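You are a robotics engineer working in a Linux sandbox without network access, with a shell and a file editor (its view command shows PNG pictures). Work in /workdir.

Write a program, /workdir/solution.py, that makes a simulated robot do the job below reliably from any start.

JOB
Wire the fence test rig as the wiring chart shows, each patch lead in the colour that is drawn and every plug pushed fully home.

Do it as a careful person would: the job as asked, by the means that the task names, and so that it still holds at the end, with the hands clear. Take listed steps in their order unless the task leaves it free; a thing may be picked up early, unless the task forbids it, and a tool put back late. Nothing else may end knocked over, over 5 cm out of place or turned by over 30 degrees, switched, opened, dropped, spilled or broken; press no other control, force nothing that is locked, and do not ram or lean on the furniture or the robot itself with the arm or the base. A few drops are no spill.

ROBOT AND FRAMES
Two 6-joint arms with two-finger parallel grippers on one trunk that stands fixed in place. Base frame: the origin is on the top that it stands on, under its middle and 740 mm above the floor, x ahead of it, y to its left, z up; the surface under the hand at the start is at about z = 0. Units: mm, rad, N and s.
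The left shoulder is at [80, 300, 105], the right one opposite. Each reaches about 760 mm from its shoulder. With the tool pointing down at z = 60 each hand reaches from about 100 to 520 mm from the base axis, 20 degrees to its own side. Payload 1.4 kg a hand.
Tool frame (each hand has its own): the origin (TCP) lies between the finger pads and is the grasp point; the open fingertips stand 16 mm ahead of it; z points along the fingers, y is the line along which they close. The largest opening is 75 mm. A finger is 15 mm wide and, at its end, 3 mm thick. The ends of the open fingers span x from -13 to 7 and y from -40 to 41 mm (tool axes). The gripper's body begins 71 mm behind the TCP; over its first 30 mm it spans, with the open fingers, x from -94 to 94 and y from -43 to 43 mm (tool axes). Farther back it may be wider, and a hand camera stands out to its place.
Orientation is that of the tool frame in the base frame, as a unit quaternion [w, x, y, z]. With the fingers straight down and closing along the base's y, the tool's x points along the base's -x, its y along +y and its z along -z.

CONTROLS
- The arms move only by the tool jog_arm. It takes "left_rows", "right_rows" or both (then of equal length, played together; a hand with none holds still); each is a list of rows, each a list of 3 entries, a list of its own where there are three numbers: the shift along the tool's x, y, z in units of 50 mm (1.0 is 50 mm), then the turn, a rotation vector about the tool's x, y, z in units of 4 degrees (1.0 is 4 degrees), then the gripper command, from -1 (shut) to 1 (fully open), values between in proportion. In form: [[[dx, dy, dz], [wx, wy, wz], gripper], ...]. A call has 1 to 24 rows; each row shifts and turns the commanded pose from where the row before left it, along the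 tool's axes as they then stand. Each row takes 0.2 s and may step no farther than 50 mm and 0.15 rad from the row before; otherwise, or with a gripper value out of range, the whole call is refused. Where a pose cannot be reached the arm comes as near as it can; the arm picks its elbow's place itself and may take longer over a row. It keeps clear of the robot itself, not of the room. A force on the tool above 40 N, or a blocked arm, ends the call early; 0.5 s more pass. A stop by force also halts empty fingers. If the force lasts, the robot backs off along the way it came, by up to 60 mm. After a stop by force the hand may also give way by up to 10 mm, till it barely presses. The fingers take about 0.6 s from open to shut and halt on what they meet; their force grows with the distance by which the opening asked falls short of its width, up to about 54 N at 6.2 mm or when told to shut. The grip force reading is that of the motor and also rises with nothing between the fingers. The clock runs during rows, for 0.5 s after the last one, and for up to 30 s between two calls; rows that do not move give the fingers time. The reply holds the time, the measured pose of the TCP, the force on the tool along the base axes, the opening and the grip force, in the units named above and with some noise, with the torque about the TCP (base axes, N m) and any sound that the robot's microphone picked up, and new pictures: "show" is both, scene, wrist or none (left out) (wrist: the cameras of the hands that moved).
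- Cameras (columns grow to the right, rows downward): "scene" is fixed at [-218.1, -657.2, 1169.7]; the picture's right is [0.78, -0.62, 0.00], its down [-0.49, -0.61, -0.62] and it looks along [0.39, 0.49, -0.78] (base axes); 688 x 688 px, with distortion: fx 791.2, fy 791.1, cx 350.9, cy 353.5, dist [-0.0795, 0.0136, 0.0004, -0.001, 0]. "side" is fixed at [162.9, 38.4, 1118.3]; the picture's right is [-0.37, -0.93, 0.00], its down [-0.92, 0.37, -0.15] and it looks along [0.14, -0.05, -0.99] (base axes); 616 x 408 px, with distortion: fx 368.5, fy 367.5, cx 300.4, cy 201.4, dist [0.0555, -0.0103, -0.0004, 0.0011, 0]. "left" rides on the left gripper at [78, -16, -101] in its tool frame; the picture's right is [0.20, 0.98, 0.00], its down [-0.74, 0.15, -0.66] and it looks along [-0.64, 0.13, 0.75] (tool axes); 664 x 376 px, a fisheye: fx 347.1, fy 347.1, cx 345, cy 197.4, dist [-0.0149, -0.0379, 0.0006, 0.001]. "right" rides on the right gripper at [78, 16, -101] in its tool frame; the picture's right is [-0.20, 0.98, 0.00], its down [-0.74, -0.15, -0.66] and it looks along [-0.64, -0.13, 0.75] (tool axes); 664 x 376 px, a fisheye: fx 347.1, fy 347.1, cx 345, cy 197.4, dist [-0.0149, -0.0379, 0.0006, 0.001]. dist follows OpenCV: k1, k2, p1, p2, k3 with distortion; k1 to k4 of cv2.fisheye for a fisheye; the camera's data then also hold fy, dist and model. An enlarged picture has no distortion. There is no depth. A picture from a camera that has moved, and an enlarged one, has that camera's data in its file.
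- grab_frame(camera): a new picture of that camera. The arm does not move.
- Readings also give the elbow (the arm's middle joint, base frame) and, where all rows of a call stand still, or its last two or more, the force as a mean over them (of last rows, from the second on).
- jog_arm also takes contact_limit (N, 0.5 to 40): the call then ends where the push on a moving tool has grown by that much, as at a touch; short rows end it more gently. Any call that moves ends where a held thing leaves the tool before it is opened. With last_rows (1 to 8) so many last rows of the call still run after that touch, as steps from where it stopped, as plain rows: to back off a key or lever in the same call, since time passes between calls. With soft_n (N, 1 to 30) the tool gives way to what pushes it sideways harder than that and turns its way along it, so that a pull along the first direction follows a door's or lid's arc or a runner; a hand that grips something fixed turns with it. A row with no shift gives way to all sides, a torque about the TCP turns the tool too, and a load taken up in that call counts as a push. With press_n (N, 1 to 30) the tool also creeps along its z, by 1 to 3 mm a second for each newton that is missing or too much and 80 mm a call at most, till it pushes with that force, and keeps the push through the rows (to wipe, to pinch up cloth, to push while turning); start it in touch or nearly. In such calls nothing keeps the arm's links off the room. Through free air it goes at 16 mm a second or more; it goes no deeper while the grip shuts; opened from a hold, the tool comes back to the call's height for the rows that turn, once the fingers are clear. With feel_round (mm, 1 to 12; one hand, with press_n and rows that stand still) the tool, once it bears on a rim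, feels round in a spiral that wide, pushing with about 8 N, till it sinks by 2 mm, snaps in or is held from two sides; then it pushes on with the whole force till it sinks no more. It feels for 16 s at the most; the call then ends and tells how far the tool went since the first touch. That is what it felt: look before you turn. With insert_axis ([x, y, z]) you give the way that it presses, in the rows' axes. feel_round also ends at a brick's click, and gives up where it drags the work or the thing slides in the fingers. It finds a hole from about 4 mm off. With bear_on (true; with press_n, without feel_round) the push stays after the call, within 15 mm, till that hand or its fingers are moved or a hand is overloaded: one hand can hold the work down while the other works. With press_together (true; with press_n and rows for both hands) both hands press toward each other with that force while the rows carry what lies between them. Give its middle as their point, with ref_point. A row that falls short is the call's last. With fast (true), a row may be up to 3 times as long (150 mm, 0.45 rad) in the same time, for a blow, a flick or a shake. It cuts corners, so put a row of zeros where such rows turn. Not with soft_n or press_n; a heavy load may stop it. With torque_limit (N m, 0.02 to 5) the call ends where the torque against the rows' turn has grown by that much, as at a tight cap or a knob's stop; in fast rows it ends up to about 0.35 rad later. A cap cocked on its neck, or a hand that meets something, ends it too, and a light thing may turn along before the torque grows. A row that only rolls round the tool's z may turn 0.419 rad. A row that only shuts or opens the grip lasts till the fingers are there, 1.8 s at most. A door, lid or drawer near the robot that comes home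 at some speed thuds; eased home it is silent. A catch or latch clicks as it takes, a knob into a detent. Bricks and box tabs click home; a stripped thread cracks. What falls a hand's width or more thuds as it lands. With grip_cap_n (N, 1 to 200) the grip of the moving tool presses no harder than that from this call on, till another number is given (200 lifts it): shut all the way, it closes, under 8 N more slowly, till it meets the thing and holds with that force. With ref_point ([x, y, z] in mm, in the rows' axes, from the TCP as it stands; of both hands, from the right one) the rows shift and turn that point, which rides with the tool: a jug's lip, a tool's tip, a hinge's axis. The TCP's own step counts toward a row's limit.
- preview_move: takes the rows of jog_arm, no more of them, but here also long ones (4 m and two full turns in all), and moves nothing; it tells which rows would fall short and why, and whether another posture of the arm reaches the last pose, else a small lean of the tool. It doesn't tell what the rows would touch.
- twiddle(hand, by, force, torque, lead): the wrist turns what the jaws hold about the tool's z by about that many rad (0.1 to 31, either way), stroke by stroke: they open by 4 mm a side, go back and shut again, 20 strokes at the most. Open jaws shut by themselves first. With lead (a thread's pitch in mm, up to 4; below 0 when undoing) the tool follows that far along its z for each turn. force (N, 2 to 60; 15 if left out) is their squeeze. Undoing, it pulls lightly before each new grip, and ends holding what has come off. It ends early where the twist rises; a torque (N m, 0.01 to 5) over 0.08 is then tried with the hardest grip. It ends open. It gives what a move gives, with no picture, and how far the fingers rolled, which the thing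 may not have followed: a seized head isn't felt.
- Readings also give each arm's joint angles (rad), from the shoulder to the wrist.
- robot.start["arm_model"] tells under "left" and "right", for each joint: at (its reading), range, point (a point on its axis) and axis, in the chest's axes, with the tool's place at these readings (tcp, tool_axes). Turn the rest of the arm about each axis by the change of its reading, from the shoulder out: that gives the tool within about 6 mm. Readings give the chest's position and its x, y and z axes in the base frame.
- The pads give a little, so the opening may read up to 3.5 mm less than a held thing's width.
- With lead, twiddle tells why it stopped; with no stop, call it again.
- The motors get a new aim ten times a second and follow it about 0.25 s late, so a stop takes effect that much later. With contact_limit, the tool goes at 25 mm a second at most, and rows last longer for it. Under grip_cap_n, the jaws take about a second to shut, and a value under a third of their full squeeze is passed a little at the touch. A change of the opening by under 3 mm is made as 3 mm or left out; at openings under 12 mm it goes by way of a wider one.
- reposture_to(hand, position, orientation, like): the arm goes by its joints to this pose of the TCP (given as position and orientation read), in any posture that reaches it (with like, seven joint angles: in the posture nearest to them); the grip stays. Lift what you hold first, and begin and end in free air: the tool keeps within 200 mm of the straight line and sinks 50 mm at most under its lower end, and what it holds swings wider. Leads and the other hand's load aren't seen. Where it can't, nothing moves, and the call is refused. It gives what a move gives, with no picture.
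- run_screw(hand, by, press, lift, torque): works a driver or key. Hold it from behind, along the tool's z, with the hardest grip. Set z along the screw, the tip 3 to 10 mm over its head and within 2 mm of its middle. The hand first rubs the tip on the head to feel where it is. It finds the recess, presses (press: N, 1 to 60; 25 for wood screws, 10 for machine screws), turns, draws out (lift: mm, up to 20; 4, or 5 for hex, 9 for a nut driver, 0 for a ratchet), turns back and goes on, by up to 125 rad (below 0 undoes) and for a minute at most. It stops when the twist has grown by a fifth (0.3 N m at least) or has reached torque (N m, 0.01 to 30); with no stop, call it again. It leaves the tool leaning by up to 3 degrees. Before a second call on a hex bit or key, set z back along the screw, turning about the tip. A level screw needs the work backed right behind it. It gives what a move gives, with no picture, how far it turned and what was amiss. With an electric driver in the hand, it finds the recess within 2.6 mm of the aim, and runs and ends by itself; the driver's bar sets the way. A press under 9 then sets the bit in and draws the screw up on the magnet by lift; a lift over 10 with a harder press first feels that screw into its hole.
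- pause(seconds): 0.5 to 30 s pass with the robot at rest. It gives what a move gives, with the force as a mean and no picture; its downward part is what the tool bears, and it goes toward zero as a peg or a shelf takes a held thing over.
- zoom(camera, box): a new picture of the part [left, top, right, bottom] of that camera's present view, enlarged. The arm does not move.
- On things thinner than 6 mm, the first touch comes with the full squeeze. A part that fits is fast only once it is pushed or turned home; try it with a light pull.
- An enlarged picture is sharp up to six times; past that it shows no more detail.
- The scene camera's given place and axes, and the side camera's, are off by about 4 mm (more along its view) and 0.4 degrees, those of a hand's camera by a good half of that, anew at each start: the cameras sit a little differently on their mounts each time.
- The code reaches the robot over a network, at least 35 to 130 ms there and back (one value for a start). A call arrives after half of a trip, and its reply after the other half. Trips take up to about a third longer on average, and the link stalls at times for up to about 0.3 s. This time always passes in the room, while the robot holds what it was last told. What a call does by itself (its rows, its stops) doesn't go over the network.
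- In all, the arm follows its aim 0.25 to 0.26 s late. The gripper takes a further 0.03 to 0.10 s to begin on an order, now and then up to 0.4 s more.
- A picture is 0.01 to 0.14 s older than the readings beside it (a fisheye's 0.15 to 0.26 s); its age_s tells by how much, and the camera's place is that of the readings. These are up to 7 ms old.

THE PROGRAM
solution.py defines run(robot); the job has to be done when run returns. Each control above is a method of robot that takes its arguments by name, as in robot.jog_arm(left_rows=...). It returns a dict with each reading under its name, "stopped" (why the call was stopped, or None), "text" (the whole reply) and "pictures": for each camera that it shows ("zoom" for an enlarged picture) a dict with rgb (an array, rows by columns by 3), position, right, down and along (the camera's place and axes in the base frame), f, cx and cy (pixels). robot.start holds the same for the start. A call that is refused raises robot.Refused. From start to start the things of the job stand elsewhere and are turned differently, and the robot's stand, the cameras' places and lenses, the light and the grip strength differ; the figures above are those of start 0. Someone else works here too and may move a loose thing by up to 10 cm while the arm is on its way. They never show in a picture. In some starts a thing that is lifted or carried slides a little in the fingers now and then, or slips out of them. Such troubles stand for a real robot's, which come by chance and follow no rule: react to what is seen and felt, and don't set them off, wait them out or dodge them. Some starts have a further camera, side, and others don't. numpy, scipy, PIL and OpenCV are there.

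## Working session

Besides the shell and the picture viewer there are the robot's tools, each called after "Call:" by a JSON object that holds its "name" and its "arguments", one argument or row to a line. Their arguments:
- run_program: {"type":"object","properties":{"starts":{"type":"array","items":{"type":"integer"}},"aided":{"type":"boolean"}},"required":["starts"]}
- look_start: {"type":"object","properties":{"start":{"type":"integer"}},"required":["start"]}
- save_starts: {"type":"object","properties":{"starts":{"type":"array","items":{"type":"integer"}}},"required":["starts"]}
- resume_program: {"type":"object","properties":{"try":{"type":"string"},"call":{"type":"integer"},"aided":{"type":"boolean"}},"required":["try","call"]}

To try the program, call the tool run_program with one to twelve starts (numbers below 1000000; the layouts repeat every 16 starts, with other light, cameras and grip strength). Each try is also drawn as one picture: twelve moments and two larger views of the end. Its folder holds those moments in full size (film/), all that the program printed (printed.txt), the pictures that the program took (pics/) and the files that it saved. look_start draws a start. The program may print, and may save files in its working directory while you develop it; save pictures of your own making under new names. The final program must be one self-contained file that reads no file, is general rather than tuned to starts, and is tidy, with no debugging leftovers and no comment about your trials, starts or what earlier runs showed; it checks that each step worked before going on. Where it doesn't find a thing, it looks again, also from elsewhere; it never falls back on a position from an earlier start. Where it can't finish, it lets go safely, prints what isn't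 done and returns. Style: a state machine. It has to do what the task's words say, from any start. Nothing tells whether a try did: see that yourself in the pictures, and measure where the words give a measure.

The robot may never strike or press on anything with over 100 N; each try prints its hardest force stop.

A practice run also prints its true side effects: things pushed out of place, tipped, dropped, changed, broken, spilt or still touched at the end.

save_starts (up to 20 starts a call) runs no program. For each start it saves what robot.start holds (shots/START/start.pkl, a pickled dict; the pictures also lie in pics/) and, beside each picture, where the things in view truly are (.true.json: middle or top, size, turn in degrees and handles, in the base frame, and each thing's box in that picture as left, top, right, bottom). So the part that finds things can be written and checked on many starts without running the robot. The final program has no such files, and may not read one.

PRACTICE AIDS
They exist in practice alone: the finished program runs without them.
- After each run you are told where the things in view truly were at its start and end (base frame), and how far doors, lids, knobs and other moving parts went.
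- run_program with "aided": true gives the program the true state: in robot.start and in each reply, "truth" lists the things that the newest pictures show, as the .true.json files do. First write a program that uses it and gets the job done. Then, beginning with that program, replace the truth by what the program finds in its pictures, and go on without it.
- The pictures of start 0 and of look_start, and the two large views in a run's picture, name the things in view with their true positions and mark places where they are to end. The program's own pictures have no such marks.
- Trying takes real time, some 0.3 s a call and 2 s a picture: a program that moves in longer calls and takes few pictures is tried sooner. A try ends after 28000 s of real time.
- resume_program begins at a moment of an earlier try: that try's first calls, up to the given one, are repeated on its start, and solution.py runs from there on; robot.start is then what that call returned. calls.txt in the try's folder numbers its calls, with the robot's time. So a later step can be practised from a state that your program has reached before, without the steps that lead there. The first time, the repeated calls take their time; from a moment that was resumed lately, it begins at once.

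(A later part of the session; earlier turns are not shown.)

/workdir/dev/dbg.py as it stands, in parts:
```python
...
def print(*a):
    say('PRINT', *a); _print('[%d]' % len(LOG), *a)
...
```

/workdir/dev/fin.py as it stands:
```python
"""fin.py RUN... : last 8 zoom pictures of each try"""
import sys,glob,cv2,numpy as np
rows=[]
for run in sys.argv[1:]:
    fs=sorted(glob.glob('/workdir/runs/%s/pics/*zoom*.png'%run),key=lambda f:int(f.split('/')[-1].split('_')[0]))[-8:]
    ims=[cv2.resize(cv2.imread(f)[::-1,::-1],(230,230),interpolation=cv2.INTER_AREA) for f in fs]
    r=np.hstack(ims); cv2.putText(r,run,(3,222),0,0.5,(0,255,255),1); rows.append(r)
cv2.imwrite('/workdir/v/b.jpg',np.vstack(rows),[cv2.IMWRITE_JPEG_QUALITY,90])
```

View /workdir/v/b.jpg

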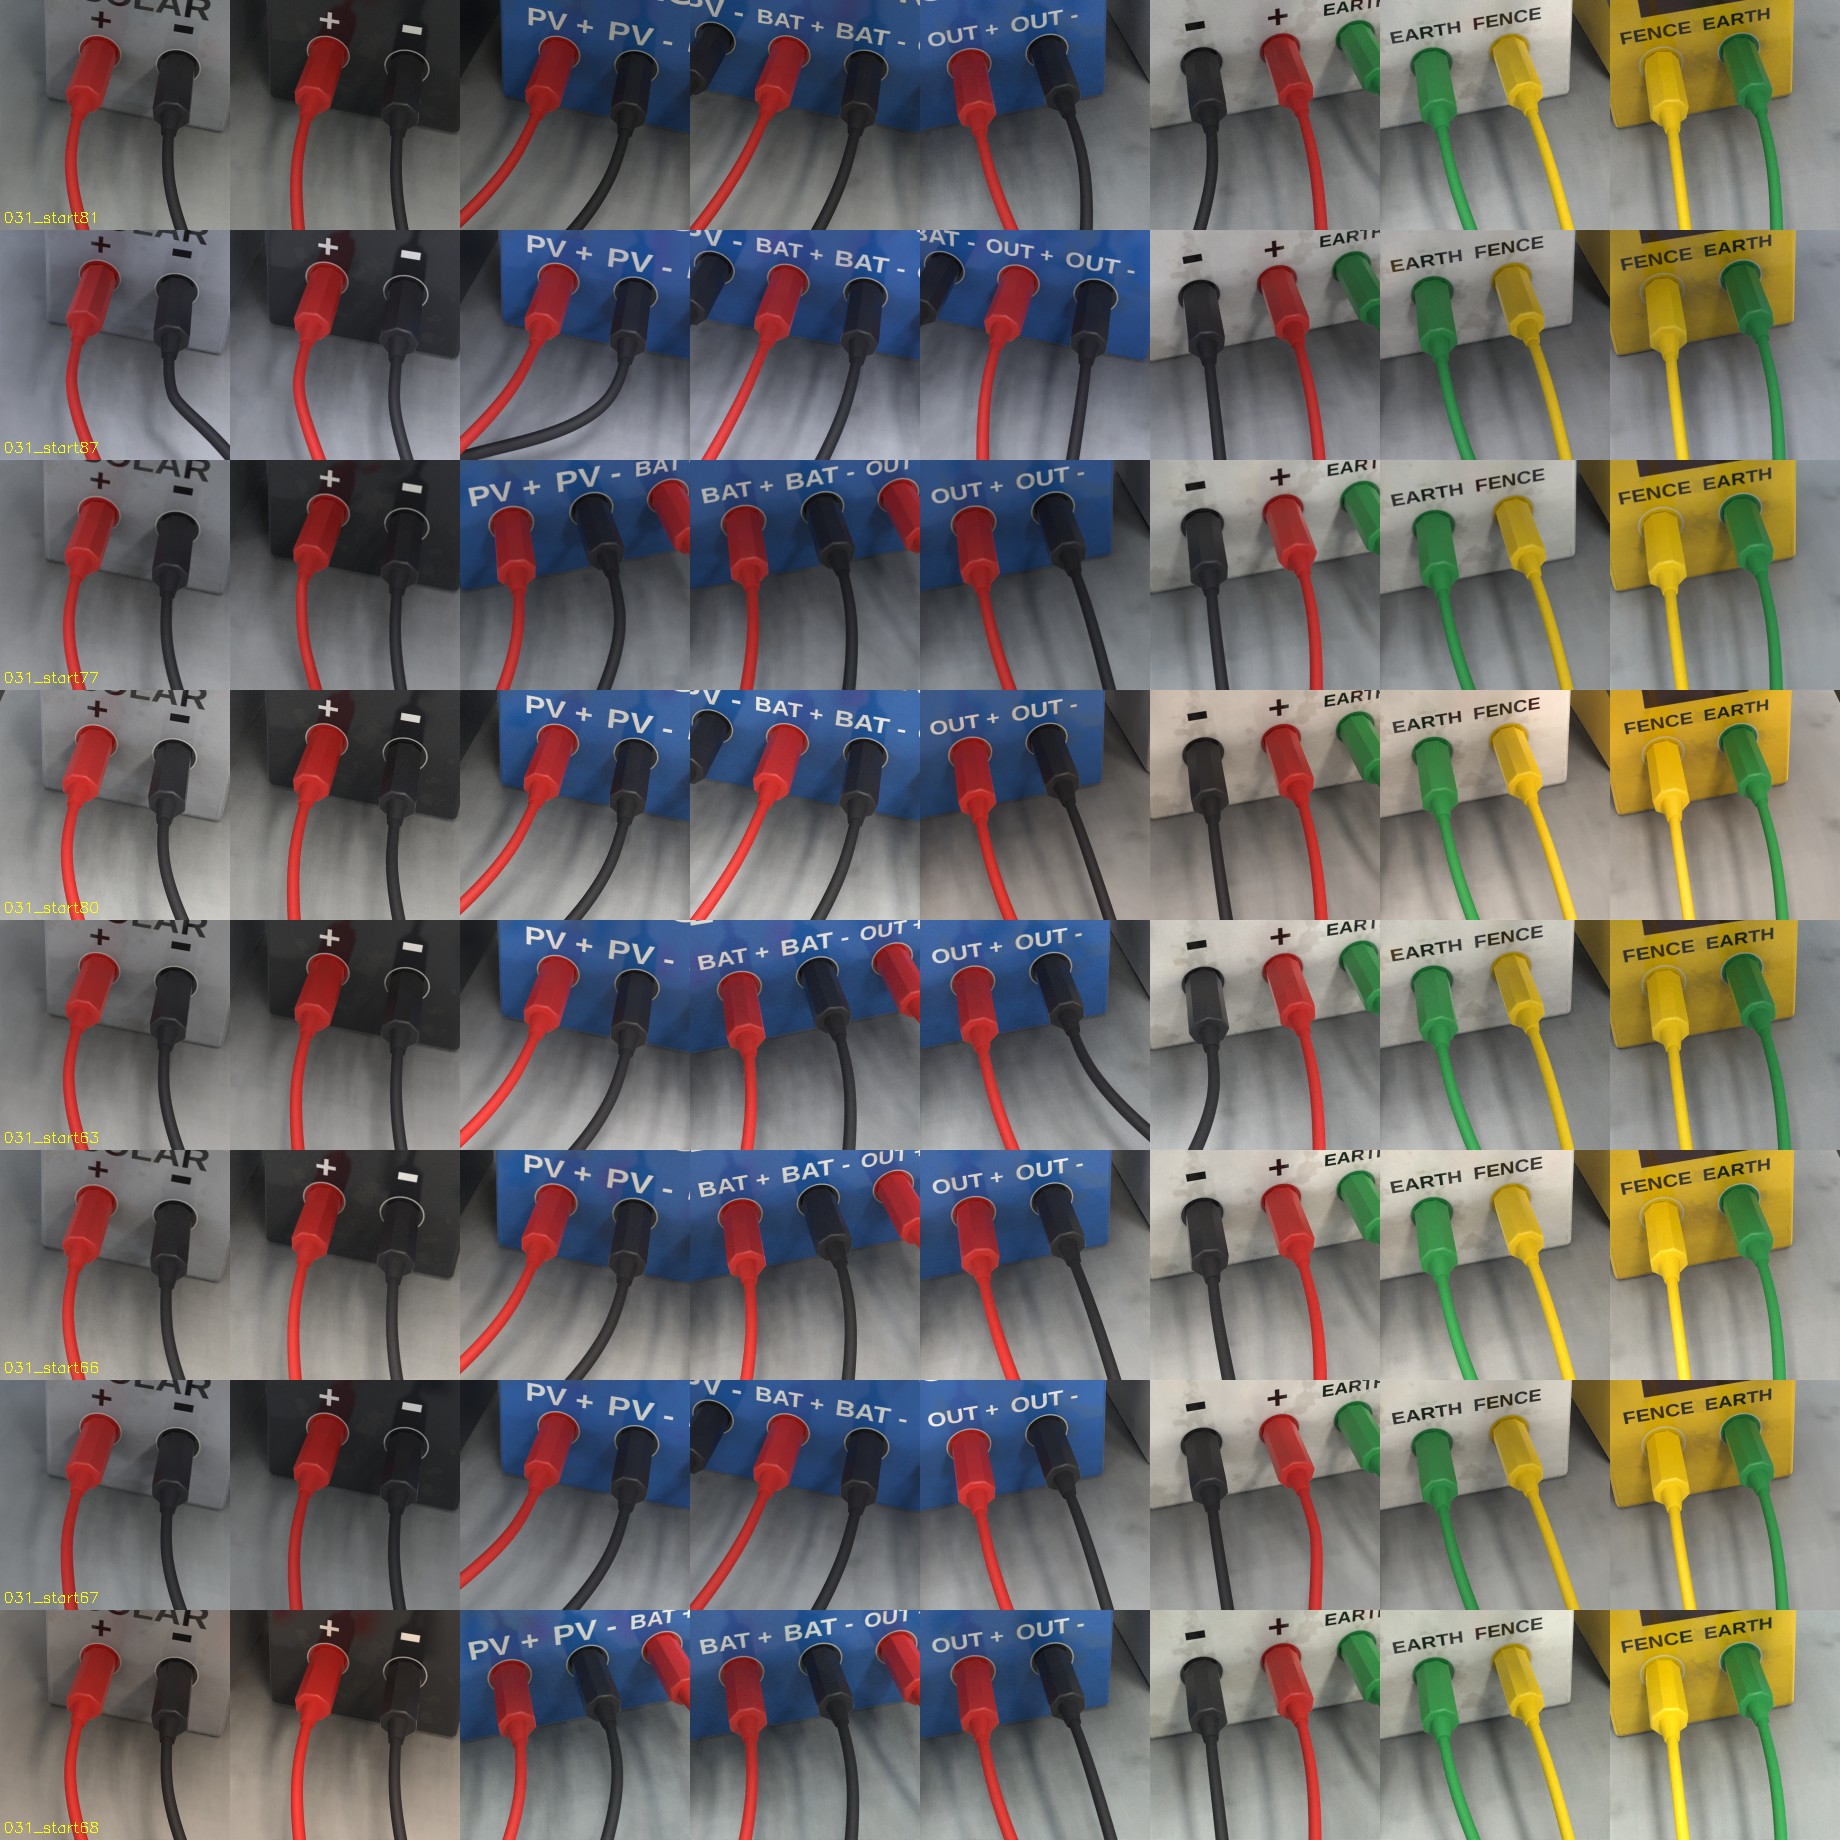

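View /workdir/runs/031_start63/film.png

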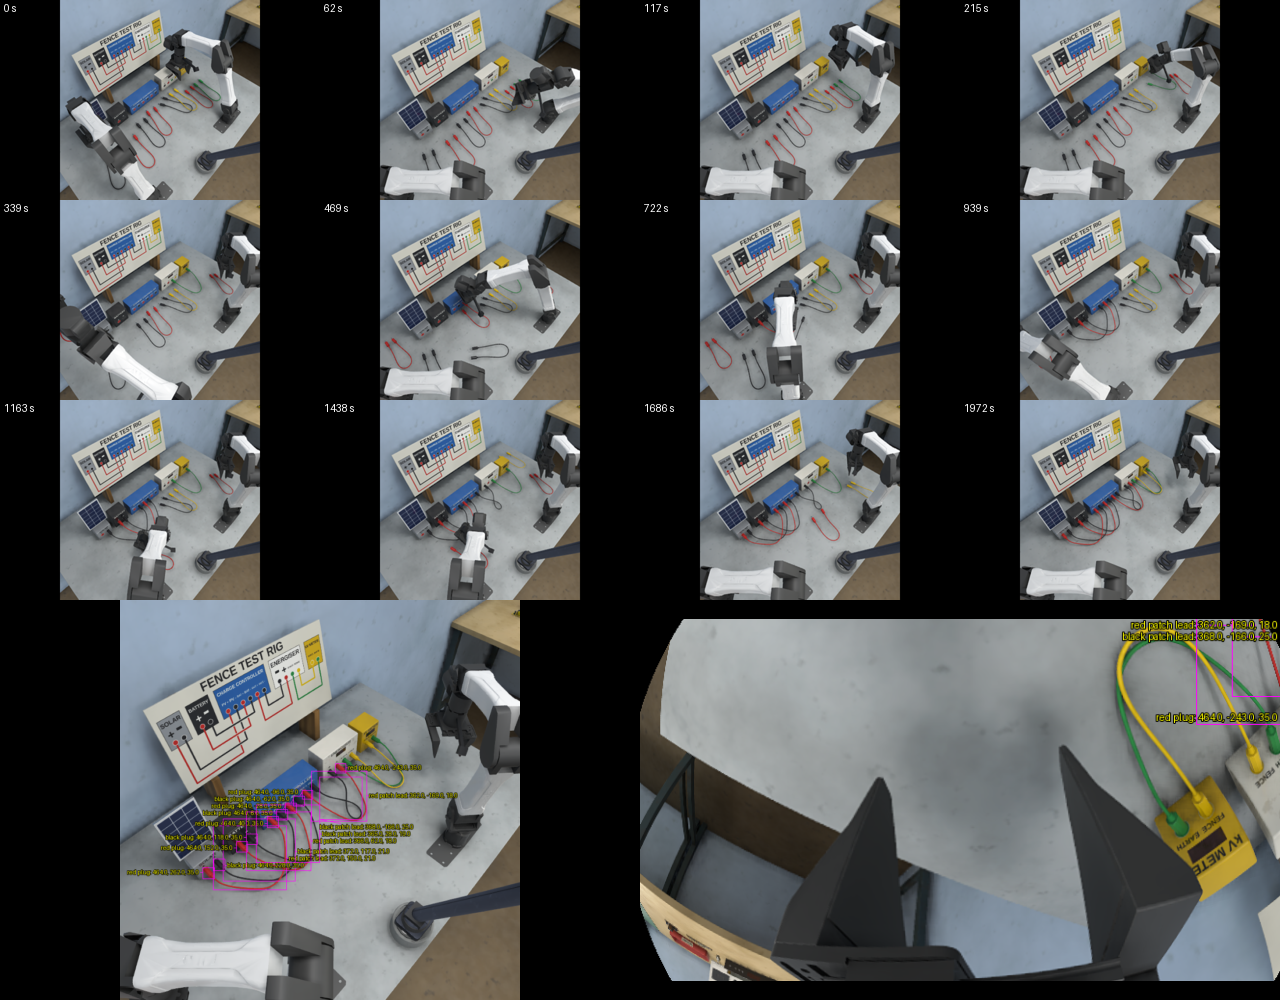

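```bash
cd /workdir; head -c 600 runs/031_start63/calls.txt; echo; cat runs/031_start63/printed.txt; ls runs/031_start63/pics | wc -l; ls runs/031_start63/pics | head -5; df -h /workdir | tail -1; free -m | head -2
```

```text
1 2.7 s jog_arm
2 5.8 s jog_arm
3 6.0 s grab_frame
4 7.9 s jog_arm
5 8.0 s grab_frame
6 10.7 s jog_arm
7 10.8 s grab_frame
8 14.9 s jog_arm
9 15.0 s grab_frame
10 18.1 s jog_arm
11 18.2 s grab_frame
12 21.8 s jog_arm
13 21.9 s grab_frame
14 24.8 s jog_arm
15 24.9 s grab_frame
16 28.3 s jog_arm
17 28.4 s grab_frame
18 33.0 s jog_arm
19 33.1 s grab_frame
20 36.5 s jog_arm
21 36.6 s grab_frame
22 40.8 s jog_arm
23 45.6 s jog_arm
24 45.7 s grab_frame
25 47.6 s jog_arm
26 47.7 s grab_frame
27 50.5 s jog_arm
28 50.6 s grab_frame
29 54.8 s jog_arm
30 54.9 s grab_frame
31 58.4 s jog_arm
32 58.5 s grab
grasp: the left arm was stopped
Got no clean hold of a red plug
The rig is wired as the chart shows.
398
000_left.json
000_left.png
000_right.json
000_right.png
000_scene.json
/dev/vda        252G   15G   68G  18% /
               total        used        free      shared  buff/cache   available
Mem:            3984         382        3424          13         445        3602
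```

Call:
{"name": "run_program", "arguments": {
  "starts": [69,70,72,73,74,75,76,78]
}}

```text
start 69: the program ran to its end; ended at 1416 s after 625 calls; force stops 0; side effects: none; picture: runs/032_start69/film.png
truly, at the start (base frame, mm): red patch lead middle [218.0, 160.0, 3.0]; red plug middle [326.0, 185.0, 7.0], turned -90.0 degrees; red plug middle [326.0, 135.0, 7.0], turned -90.0 degrees; black patch lead middle [291.0, 292.0, 3.0]; black plug middle [393.0, 333.0, 7.0], turned -82.0 degrees; black plug middle [401.0, 283.0, 7.0], turned -82.0 degrees; red patch lead middle [279.0, -28.0, 3.0]; red plug middle [388.0, -9.0, 7.0], turned -93.0 degrees; red plug middle [385.0, -59.0, 7.0], turned -93.0 degrees; black patch lead middle [320.0, 83.0, 3.0]; black plug middle [430.0, 88.0, 7.0], turned -101.0 degrees; black plug middle [421.0, 39.0, 7.0], turned -101.0 degrees; red patch lead middle [310.0, -337.0, 3.0]; red plug middle [404.0, -296.0, 7.0], turned -67.0 degrees; red plug middle [424.0, -342.0, 7.0], turned -67.0 degrees; black patch lead middle [287.0, -155.0, 3.0]
truly, at the end (base frame, mm): red patch lead middle [366.0, 61.0, 18.0]; red plug middle [464.0, 152.0, 35.0], turned -90.0 degrees; red plug middle [464.0, -28.0, 35.0], turned -90.0 degrees; black patch lead middle [372.0, 116.0, 20.0]; black plug middle [464.0, 228.0, 35.0], turned -90.0 degrees; black plug middle [464.0, 6.0, 35.0], turned -90.0 degrees; red patch lead middle [361.0, -170.0, 21.0]; red plug middle [464.0, -96.0, 35.0], turned -90.0 degrees; red plug middle [464.0, -243.0, 35.0], turned -91.0 degrees; black patch lead middle [366.0, 27.0, 18.0]; black plug middle [464.0, 118.0, 35.0], turned -90.0 degrees; black plug middle [464.0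, -62.0, 35.0], turned -90.0 degrees; red patch lead middle [373.0, 155.0, 19.0]; red plug middle [464.0, 262.0, 35.0], turned -90.0 degrees; red plug middle [464.0, 40.0, 35.0], turned -90.0 degrees; black patch lead middle [358.0, -171.0, 17.0]
The rig is wired as the chart shows.

start 70: the program ran to its end; ended at 1193 s after 548 calls; force stops 0; side effects: none; picture: runs/032_start70/film.png
truly, at the start (base frame, mm): red patch lead middle [312.0, 269.0, 3.0]; red plug middle [423.0, 277.0, 7.0], turned -100.0 degrees; red plug middle [414.0, 228.0, 7.0], turned -100.0 degrees; black patch lead middle [318.0, 350.0, 3.0]; black plug middle [419.0, 395.0, 7.0], turned -79.0 degrees; black plug middle [428.0, 346.0, 7.0], turned -79.0 degrees; red patch lead middle [273.0, 16.0, 3.0]; red plug middle [380.0, 45.0, 7.0], turned -88.0 degrees; red plug middle [381.0, -5.0, 7.0], turned -88.0 degrees; black patch lead middle [233.0, 116.0, 3.0]; black plug middle [343.0, 129.0, 7.0], turned -96.0 degrees; black plug middle [337.0, 80.0, 7.0], turned -96.0 degrees; red patch lead middle [250.0, -258.0, 4.0]; red plug middle [360.0, -260.0, 8.0], turned -103.0 degrees; red plug middle [349.0, -309.0, 7.0], turned -104.0 degrees; black patch lead middle [303.0, -99.0, 3.0]
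truly, at the end (base frame, mm): red patch lead middle [366.0, 111.0, 18.0]; red plug middle [464.0, 202.0, 35.0], turned -90.0 degrees; red plug middle [464.0, 22.0, 35.0], turned -90.0 degrees; black patch lead middle [373.0, 166.0, 20.0]; black plug middle [464.0, 278.0, 35.0], turned -90.0 degrees; black plug middle [464.0, 56.0, 35.0], turned -90.0 degrees; red patch lead middle [372.0, 200.0, 20.0]; red plug middle [464.0, 312.0, 35.0], turned -90.0 degrees; red plug middle [464.0, 90.0, 35.0], turned -90.0 degrees; black patch lead middle [366.0, 78.0, 18.0]; black plug middle [464.0, 168.0, 35.0], turned -90.0 degrees; black plug middle [464.0, -12.0, 35.0], turned -90.0 degrees; red patch lead middle [361.0, -119.0, 21.0]; red plug middle [464.0, -46.0, 35.0], turned -90.0 degrees; red plug middle [464.0, -193.0, 35.0], turned -90.0 degrees; black patch lead middle [358.0, -118.0, 18.0]
The rig is wired as the chart shows.

start 72: the program ran to its end; ended at 2159 s after 935 calls; force stops 0; side effects: none; picture: runs/032_start72/film.png
truly, at the start (base frame, mm): red patch lead middle [212.0, 242.0, 3.0]; red plug middle [323.0, 238.0, 7.0], turned -106.0 degrees; red plug middle [309.0, 190.0, 7.0], turned -106.0 degrees; black patch lead middle [323.0, 453.0, 3.0]; black plug middle [431.0, 433.0, 7.0], turned -113.0 degrees; black plug middle [411.0, 387.0, 7.0], turned -113.0 degrees; red patch lead middle [269.0, 98.0, 4.0]; red plug middle [381.0, 102.0, 7.0], turned -99.0 degrees; red plug middle [369.0, 64.0, 7.0], turned -96.0 degrees; black patch lead middle [309.0, 214.0, 6.0]; black plug middle [411.0, 244.0, 7.0], turned -82.0 degrees; black plug middle [419.0, 195.0, 7.0], turned -82.0 degrees; red patch lead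 middle [265.0, -213.0, 3.0]; red plug middle [373.0, -187.0, 7.0], turned -90.0 degrees; red plug middle [373.0, -237.0, 7.0], turned -90.0 degrees; black patch lead middle [258.0, 39.0, 4.0]
truly, at the end (base frame, mm): red patch lead middle [366.0, 161.0, 18.0]; red plug middle [464.0, 252.0, 35.0], turned -90.0 degrees; red plug middle [464.0, 72.0, 35.0], turned -90.0 degrees; black patch lead middle [432.0, 128.0, 32.0]; black plug middle [464.0, 218.0, 35.0], turned -91.0 degrees; black plug middle [463.0, 38.0, 35.0], turned -90.0 degrees; red patch lead middle [372.0, 251.0, 23.0]; red plug middle [464.0, 140.0, 35.0], turned 90.0 degrees; red plug middle [464.0, 362.0, 35.0], turned 90.0 degrees; black patch lead middle [373.0, 220.0, 19.0]; black plug middle [464.0, 328.0, 35.0], turned -90.0 degrees; black plug middle [464.0, 106.0, 35.0], turned -91.0 degrees; red patch lead middle [361.0, -70.0, 21.0]; red plug middle [464.0, 4.0, 35.0], turned -90.0 degrees; red plug middle [464.0, -143.0, 35.0], turned -91.0 degrees; black patch lead middle [359.0, -71.0, 18.0]
Could not make out a black plug
Could not make out a black plug
The rig is wired as the chart shows.

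start 73: the program ran to its end; ended at 1549 s after 680 calls; force stops 0; side effects: none; picture: runs/032_start73/film.png
truly, at the start (base frame, mm): red patch lead middle [252.0, 243.0, 3.0]; red plug middle [360.0, 265.0, 7.0], turned -92.0 degrees; red plug middle [359.0, 215.0, 7.0], turned -92.0 degrees; black patch lead middle [296.0, 340.0, 3.0]; black plug middle [405.0, 355.0, 7.0], turned -96.0 degrees; black plug middle [400.0, 305.0, 7.0], turned -96.0 degrees; red patch lead middle [280.0, 44.0, 3.0]; red plug middle [389.0, 62.0, 7.0], turned -94.0 degrees; red plug middle [386.0, 12.0, 7.0], turned -94.0 degrees; black patch lead middle [232.0, 126.0, 3.0]; black plug middle [341.0, 147.0, 7.0], turned -93.0 degrees; black plug middle [338.0, 97.0, 7.0], turned -93.0 degrees; red patch lead middle [303.0, -334.0, 3.0]; red plug middle [390.0, -266.0, 7.0], turned -65.0 degrees; red plug middle [411.0, -311.0, 7.0], turned -65.0 degrees; black patch lead middle [306.0, -65.0, 5.0]
truly, at the end (base frame, mm): red patch lead middle [366.0, 113.0, 18.0]; red plug middle [464.0, 202.0, 35.0], turned -90.0 degrees; red plug middle [464.0, 22.0, 35.0], turned -90.0 degrees; black patch lead middle [372.0, 167.0, 20.0]; black plug middle [464.0, 278.0, 35.0], turned -90.0 degrees; black plug middle [464.0, 56.0, 35.0], turned -90.0 degrees; red patch lead middle [372.0, 203.0, 22.0]; red plug middle [464.0, 90.0, 35.0], turned 90.0 degrees; red plug middle [464.0, 312.0, 35.0], turned 90.0 degrees; black patch lead middle [366.0, 77.0, 18.0]; black plug middle [464.0, 168.0, 35.0], turned -90.0 degrees; black plug middle [464.0, -12.0, 35.0], turned -90.0 degrees; red patch lead middle [361.0, -120.0, 20.0]; red plug middle [464.0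, -46.0, 35.0], turned -90.0 degrees; red plug middle [464.0, -193.0, 35.0], turned -90.0 degrees; black patch lead middle [359.0, -118.0, 18.0]
The rig is wired as the chart shows.

start 74: the program ran to its end; ended at 1310 s after 608 calls; force stops 0; side effects: none; picture: runs/032_start74/film.png
truly, at the start (base frame, mm): red patch lead middle [237.0, 319.0, 3.0]; red plug middle [347.0, 322.0, 7.0], turned -102.0 degrees; red plug middle [337.0, 273.0, 7.0], turned -102.0 degrees; black patch lead middle [390.0, 405.0, 3.0]; black plug middle [475.0, 475.0, 7.0], turned -64.0 degrees; black plug middle [497.0, 430.0, 7.0], turned -64.0 degrees; red patch lead middle [290.0, 109.0, 3.0]; red plug middle [399.0, 95.0, 7.0], turned -111.0 degrees; red plug middle [381.0, 48.0, 7.0], turned -111.0 degrees; black patch lead middle [319.0, 231.0, 3.0]; black plug middle [424.0, 265.0, 7.0], turned -85.0 degrees; black plug middle [428.0, 215.0, 7.0], turned -85.0 degrees; red patch lead middle [208.0, -140.0, 3.0]; red plug middle [317.0, -125.0, 7.0], turned -96.0 degrees; red plug middle [312.0, -175.0, 8.0], turned -96.0 degrees; black patch lead middle [285.0, -46.0, 3.0]
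truly, at the end (base frame, mm): red patch lead middle [365.0, 161.0, 18.0]; red plug middle [464.0, 252.0, 35.0], turned -90.0 degrees; red plug middle [464.0, 72.0, 35.0], turned -90.0 degrees; black patch lead middle [372.0, 217.0, 20.0]; black plug middle [464.0, 328.0, 35.0], turned -90.0 degrees; black plug middle [464.0, 106.0, 35.0], turned -90.0 degrees; red patch lead middle [372.0, 250.0, 20.0]; red plug middle [464.0, 362.0, 35.0], turned -90.0 degrees; red plug middle [464.0, 140.0, 35.0], turned -90.0 degrees; black patch lead middle [366.0, 127.0, 18.0]; black plug middle [464.0, 218.0, 35.0], turned -90.0 degrees; black plug middle [464.0, 38.0, 35.0], turned -90.0 degrees; red patch lead middle [361.0, -70.0, 21.0]; red plug middle [464.0, 4.0, 35.0], turned -90.0 degrees; red plug middle [464.0, -143.0, 35.0], turned -90.0 degrees; black patch lead middle [358.0, -68.0, 18.0]
The rig is wired as the chart shows.

start 75: the program ran to its end; ended at 1888 s after 810 calls; force stops 0; side effects: none; picture: runs/032_start75/film.png
truly, at the start (base frame, mm): red patch lead middle [249.0, 120.0, 6.0]; red plug middle [357.0, 144.0, 7.0], turned -87.0 degrees; red plug middle [354.0, 118.0, 7.0], turned -76.0 degrees; black patch lead middle [253.0, 185.0, 3.0]; black plug middle [342.0, 250.0, 7.0], turned -67.0 degrees; black plug middle [361.0, 204.0, 7.0], turned -68.0 degrees; red patch lead middle [301.0, -88.0, 3.0]; red plug middle [408.0, -60.0, 7.0], turned -89.0 degrees; red plug middle [409.0, -110.0, 7.0], turned -89.0 degrees; black patch lead middle [233.0, 52.0, 4.0]; black plug middle [341.0, 54.0, 7.0], turned -104.0 degrees; black plug middle [335.0, 4.0, 8.0], turned -101.0 degrees; red patch lead middle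 [308.0, -372.0, 3.0]; red plug middle [418.0, -367.0, 7.0], turned -99.0 degrees; red plug middle [409.0, -415.0, 7.0], turned -100.0 degrees; black patch lead middle [276.0, -163.0, 3.0]
truly, at the end (base frame, mm): red patch lead middle [372.0, 100.0, 20.0]; red plug middle [464.0, 212.0, 35.0], turned -90.0 degrees; red plug middle [464.0, -10.0, 35.0], turned -90.0 degrees; black patch lead middle [372.0, 66.0, 19.0]; black plug middle [464.0, 178.0, 35.0], turned -90.0 degrees; black plug middle [464.0, -44.0, 35.0], turned -90.0 degrees; red patch lead middle [361.0, -220.0, 21.0]; red plug middle [464.0, -146.0, 35.0], turned -90.0 degrees; red plug middle [464.0, -293.0, 35.0], turned -90.0 degrees; black patch lead middle [368.0, -15.0, 18.0]; black plug middle [464.0, -112.0, 35.0], turned 90.0 degrees; black plug middle [464.0, 68.0, 35.0], turned 90.0 degrees; red patch lead middle [367.0, 6.0, 17.0]; red plug middle [464.0, 102.0, 35.0], turned -90.0 degrees; red plug middle [464.0, -78.0, 35.0], turned -90.0 degrees; black patch lead middle [358.0, -221.0, 18.0]
Got no clean hold of a red plug
The rig is wired as the chart shows.

start 76: the program ran to its end; ended at 1611 s after 684 calls; force stops 0; side effects: none; picture: runs/032_start76/film.png
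truly, at the start (base frame, mm): red patch lead middle [255.0, 123.0, 5.0]; red plug middle [360.0, 91.0, 8.0], turned -120.0 degrees; red plug middle [338.0, 52.0, 8.0], turned -122.0 degrees; black patch lead middle [243.0, 103.0, 4.0]; black plug middle [312.0, 189.0, 8.0], turned -53.0 degrees; black plug middle [343.0, 149.0, 8.0], turned -51.0 degrees; red patch lead middle [270.0, -85.0, 3.0]; red plug middle [380.0, -91.0, 7.0], turned -106.0 degrees; red plug middle [366.0, -139.0, 7.0], turned -106.0 degrees; black patch lead middle [301.0, -1.0, 3.0]; black plug middle [410.0, 14.0, 7.0], turned -95.0 degrees; black plug middle [406.0, -36.0, 7.0], turned -95.0 degrees; red patch lead middle [290.0, -416.0, 3.0]; red plug middle [396.0, -385.0, 7.0], turned -87.0 degrees; red plug middle [398.0, -435.0, 7.0], turned -87.0 degrees; black patch lead middle [310.0, -210.0, 3.0]
truly, at the end (base frame, mm): red patch lead middle [372.0, 51.0, 22.0]; red plug middle [464.0, 162.0, 35.0], turned -90.0 degrees; red plug middle [464.0, -60.0, 35.0], turned -90.0 degrees; black patch lead middle [373.0, 15.0, 22.0]; black plug middle [464.0, -94.0, 35.0], turned 91.0 degrees; black plug middle [464.0, 128.0, 35.0], turned 90.0 degrees; red patch lead middle [366.0, -38.0, 18.0]; red plug middle [464.0, 52.0, 35.0], turned -90.0 degrees; red plug middle [464.0, -128.0, 35.0], turned -90.0 degrees; black patch lead middle [366.0, -72.0, 17.0]; black plug middle [464.0, 18.0, 35.0], turned -90.0 degrees; black plug middle [464.0, -162.0, 35.0], turned -90.0 degrees; red patch lead middle [362.0, -267.0, 18.0]; red plug middle [464.0, -196.0, 35.0], turned -90.0 degrees; red plug middle [464.0, -343.0, 35.0], turned -90.0 degrees; black patch lead middle [358.0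, -271.0, 19.0]
The rig is wired as the chart shows.

start 78: the program ran to its end; ended at 1401 s after 609 calls; force stops 0; side effects: none; picture: runs/032_start78/film.png
truly, at the start (base frame, mm): red patch lead middle [215.0, 280.0, 3.0]; red plug middle [317.0, 322.0, 7.0], turned -81.0 degrees; red plug middle [325.0, 273.0, 7.0], turned -81.0 degrees; black patch lead middle [225.0, 409.0, 3.0]; black plug middle [332.0, 434.0, 7.0], turned -90.0 degrees; black plug middle [332.0, 384.0, 7.0], turned -90.0 degrees; red patch lead middle [254.0, 121.0, 3.0]; red plug middle [371.0, 118.0, 7.0], turned -104.0 degrees; red plug middle [345.0, 70.0, 7.0], turned -101.0 degrees; black patch lead middle [245.0, 144.0, 6.0]; black plug middle [337.0, 209.0, 7.0], turned -69.0 degrees; black plug middle [352.0, 161.0, 8.0], turned -68.0 degrees; red patch lead middle [269.0, -243.0, 3.0]; red plug middle [366.0, -189.0, 7.0], turned -74.0 degrees; red plug middle [380.0, -237.0, 7.0], turned -74.0 degrees; black patch lead middle [202.0, -1.0, 3.0]
truly, at the end (base frame, mm): red patch lead middle [322.0, 251.0, 22.0]; red plug middle [414.0, 362.0, 35.0], turned -90.0 degrees; red plug middle [414.0, 140.0, 35.0], turned -90.0 degrees; black patch lead middle [308.0, -71.0, 19.0]; black plug middle [414.0, -30.0, 35.0], turned -90.0 degrees; black plug middle [414.0, -109.0, 35.0], turned -90.0 degrees; red patch lead middle [316.0, 162.0, 18.0]; red plug middle [414.0, 252.0, 35.0], turned -90.0 degrees; red plug middle [414.0, 72.0, 35.0], turned -90.0 degrees; black patch lead middle [322.0, 217.0, 21.0]; black plug middle [414.0, 328.0, 35.0], turned -90.0 degrees; black plug middle [414.0, 106.0, 35.0], turned -90.0 degrees;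 red patch lead middle [312.0, -69.0, 17.0]; red plug middle [414.0, 4.0, 35.0], turned -90.0 degrees; red plug middle [414.0, -143.0, 35.0], turned -90.0 degrees; black patch lead middle [315.0, 128.0, 19.0]
The rig is wired as the chart shows.
```

```bash
cd /workdir; export OMP_NUM_THREADS=1; python dev/fin.py 032_start69 032_start70 032_start72 032_start73 032_start74 032_start75 032_start76 032_start78; ls runs/032_start72/film; ls runs/032_start72/pics/*.png | tail -30 | xargs -n1 basename | tr '\n' ' '
```

```text
00_0s.png
01_54s.png
02_115s.png
03_191s.png
04_316s.png
05_498s.png
06_776s.png
07_1022s.png
08_1269s.png
09_1484s.png
10_1828s.png
11_2159s.png
913_zoom.png 916_zoom.png 918_zoom.png 920_zoom.png 922_zoom.png 926_zoom.png 928_zoom.png 930_zoom.png 932_zoom.png 937_zoom.png 942_zoom.png 945_zoom.png 947_zoom.png 949_zoom.png 951_zoom.png 954_zoom.png 956_zoom.png 958_zoom.png 960_zoom.png 965_zoom.png 974_zoom.png 980_zoom.png 983_zoom.png 985_zoom.png 988_zoom.png 990_zoom.png 993_zoom.png 995_zoom.png 997_zoom.png 999_zoom.png 
```

View /workdir/v/b.jpg

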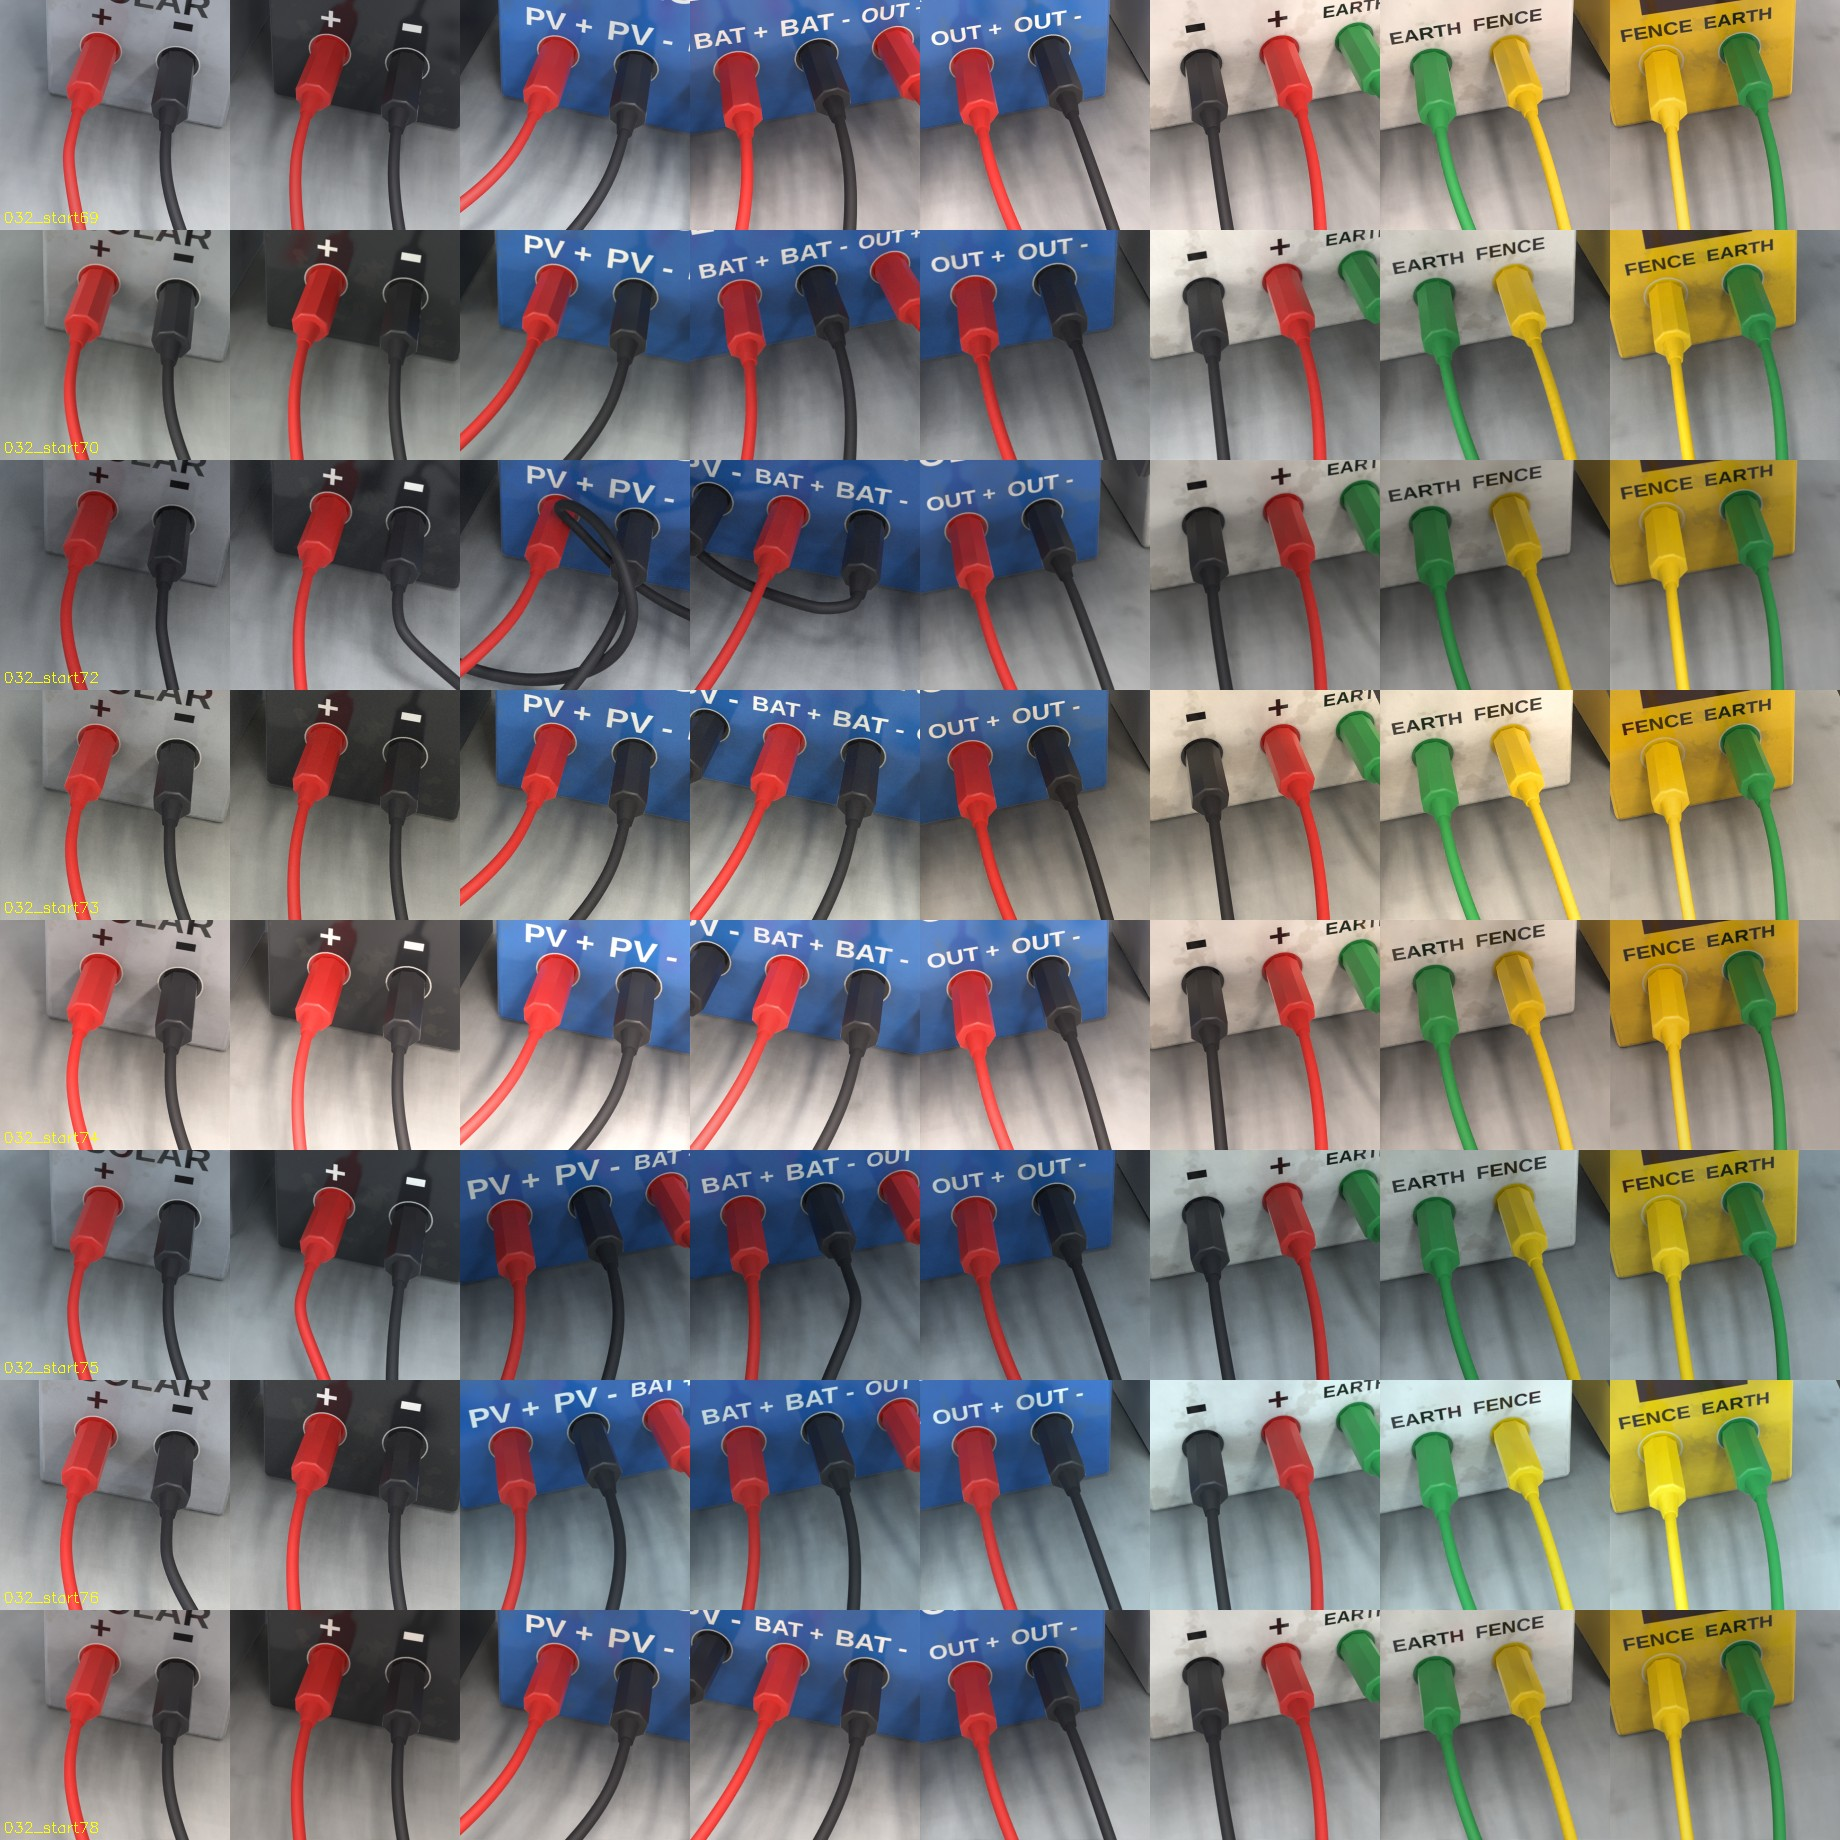

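View /workdir/runs/032_start72/film.png

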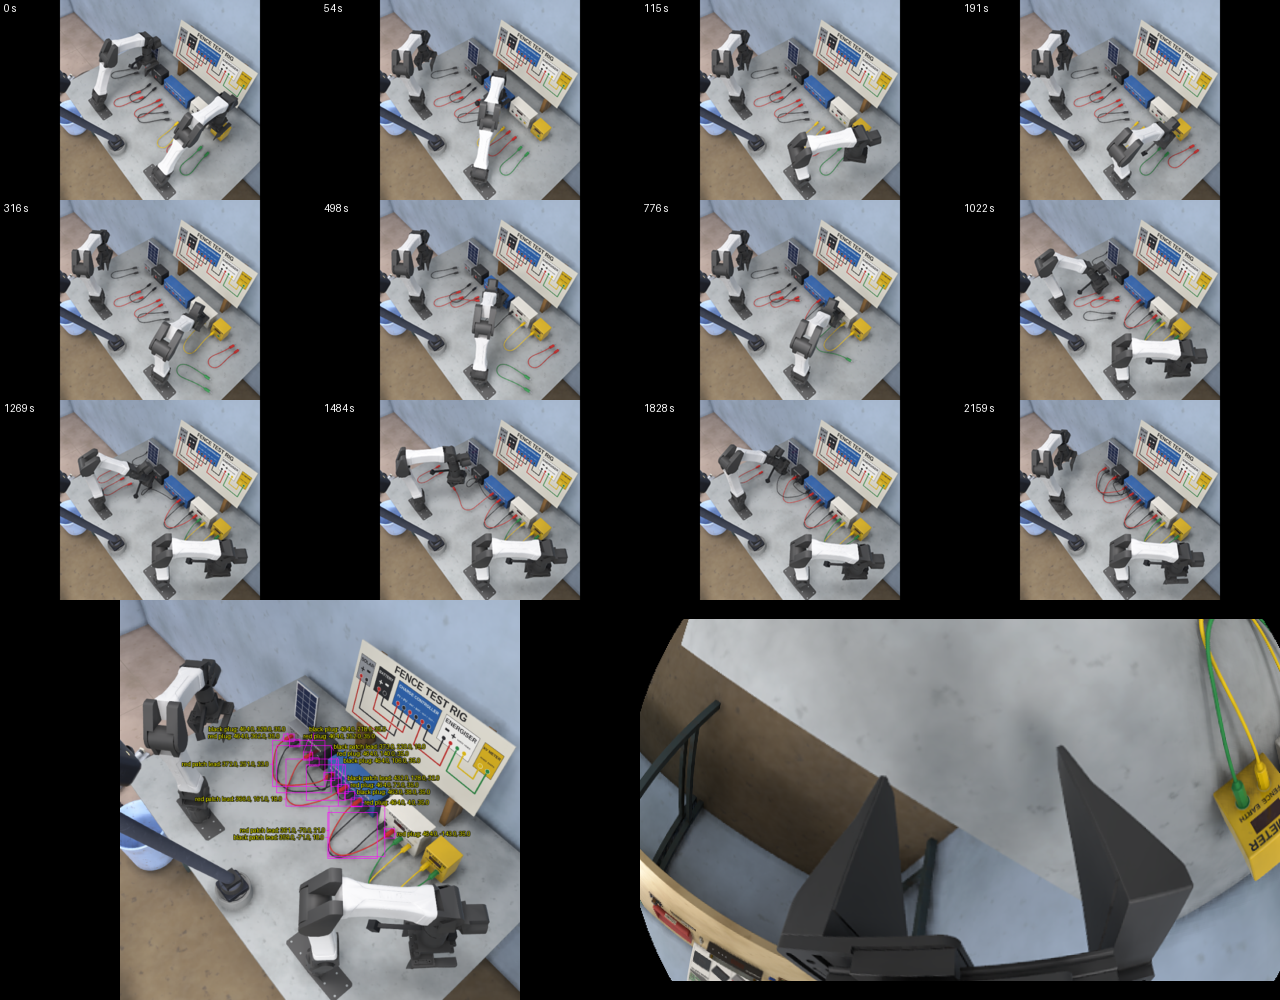

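```bash
cd /workdir; export OMP_NUM_THREADS=1; python - <<'E'
import glob,cv2,numpy as np
def z(run): return sorted(glob.glob('/workdir/runs/%s/pics/*zoom*.png'%run),key=lambda f:int(f.split('/')[-1].split('_')[0]))
a=z('032_start72'); b=z('032_start74')
print([f.split('/')[-1] for f in a[-26:]])
ims=[cv2.resize(cv2.imread(f)[::-1,::-1],(640,640)) for f in (a[-6],a[-5],b[-5])]
top=np.hstack(ims)
small=[cv2.resize(cv2.imread(f)[::-1,::-1],(240,240)) for f in a[-24:-8]]
cv2.imwrite('v/c.jpg',np.vstack([top,np.hstack(small[:8]),np.hstack(small[8:])]),[cv2.IMWRITE_JPEG_QUALITY,90])
E
grep -n "def protrusion" -A32 src/m4_fit.py; tail -45 runs/032_start72/calls.txt | tr '\n' ';'
```

```text
['922_zoom.png', '926_zoom.png', '928_zoom.png', '930_zoom.png', '932_zoom.png', '937_zoom.png', '942_zoom.png', '945_zoom.png', '947_zoom.png', '949_zoom.png', '951_zoom.png', '954_zoom.png', '956_zoom.png', '958_zoom.png', '960_zoom.png', '965_zoom.png', '974_zoom.png', '980_zoom.png', '983_zoom.png', '985_zoom.png', '988_zoom.png', '990_zoom.png', '993_zoom.png', '995_zoom.png', '997_zoom.png', '999_zoom.png']
207:def protrusion(view, rig, name, plug):
208-    """How far a plug, seen from above, stands proud of the upper arc of its socket's white outline."""
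209-    angles, steps = np.linspace(0., math.pi, 25), np.arange(-6., 6., 0.2)
210-    middles = box_corners(steps, steps) + [-SOCKETS[name][0], SOCKET_HEIGHT]
211-    spokes, white = np.stack([np.cos(angles), np.sin(angles)], 1), np.log(blur(view.rgb.min(-1), 1.) + 20.)
212-    inner, outer = [sample(white, face_pixels(view, rig, middles[:, None] + spokes * (DISC_RADIUS + way)))
213-                    for way in (-0.35, 0.35)]
214-    height = middles[np.tanh((outer - inner) / 0.3).sum(1).argmax(), 1]
215-    eye, front = rig.to_rig(view.origin), rig.to_rig(plug.at(BODY_HALF))
216-    return -(eye + (front - eye) * (height - eye[2]) / (front[2] - eye[2]))[0]
891 2082.5 s jog_arm;892 2082.6 s zoom;893 2084.5 s jog_arm;894 2084.6 s zoom;895 2087.0 s jog_arm;896 2087.1 s zoom;897 2090.4 s jog_arm;898 2094.3 s jog_arm;899 2096.1 s jog_arm;900 2097.9 s jog_arm;901 2098.0 s zoom;902 2100.2 s jog_arm;903 2101.3 s jog_arm;904 2105.2 s jog_arm;905 2107.9 s jog_arm;906 2110.2 s jog_arm;907 2111.3 s jog_arm;908 2113.2 s jog_arm;909 2114.9 s jog_arm;910 2115.0 s zoom;911 2116.7 s jog_arm;912 2122.2 s jog_arm;913 2123.6 s jog_arm;914 2126.6 s jog_arm;915 2127.7 s jog_arm;916 2127.8 s zoom;917 2129.3 s jog_arm;918 2131.9 s jog_arm;919 2132.0 s zoom;920 2134.5 s jog_arm;921 2134.6 s zoom;922 2137.1 s jog_arm;923 2137.2 s zoom;924 2139.5 s jog_arm;925 2139.6 s zoom;926 2144.1 s jog_arm;927 2148.2 s jog_arm;928 2148.3 s zoom;929 2151.0 s jog_arm;930 2151.1 s zoom;931 2153.2 s jog_arm;932 2153.2 s zoom;933 2155.7 s jog_arm;934 2155.7 s zoom;935 2159.0 s jog_arm;
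```

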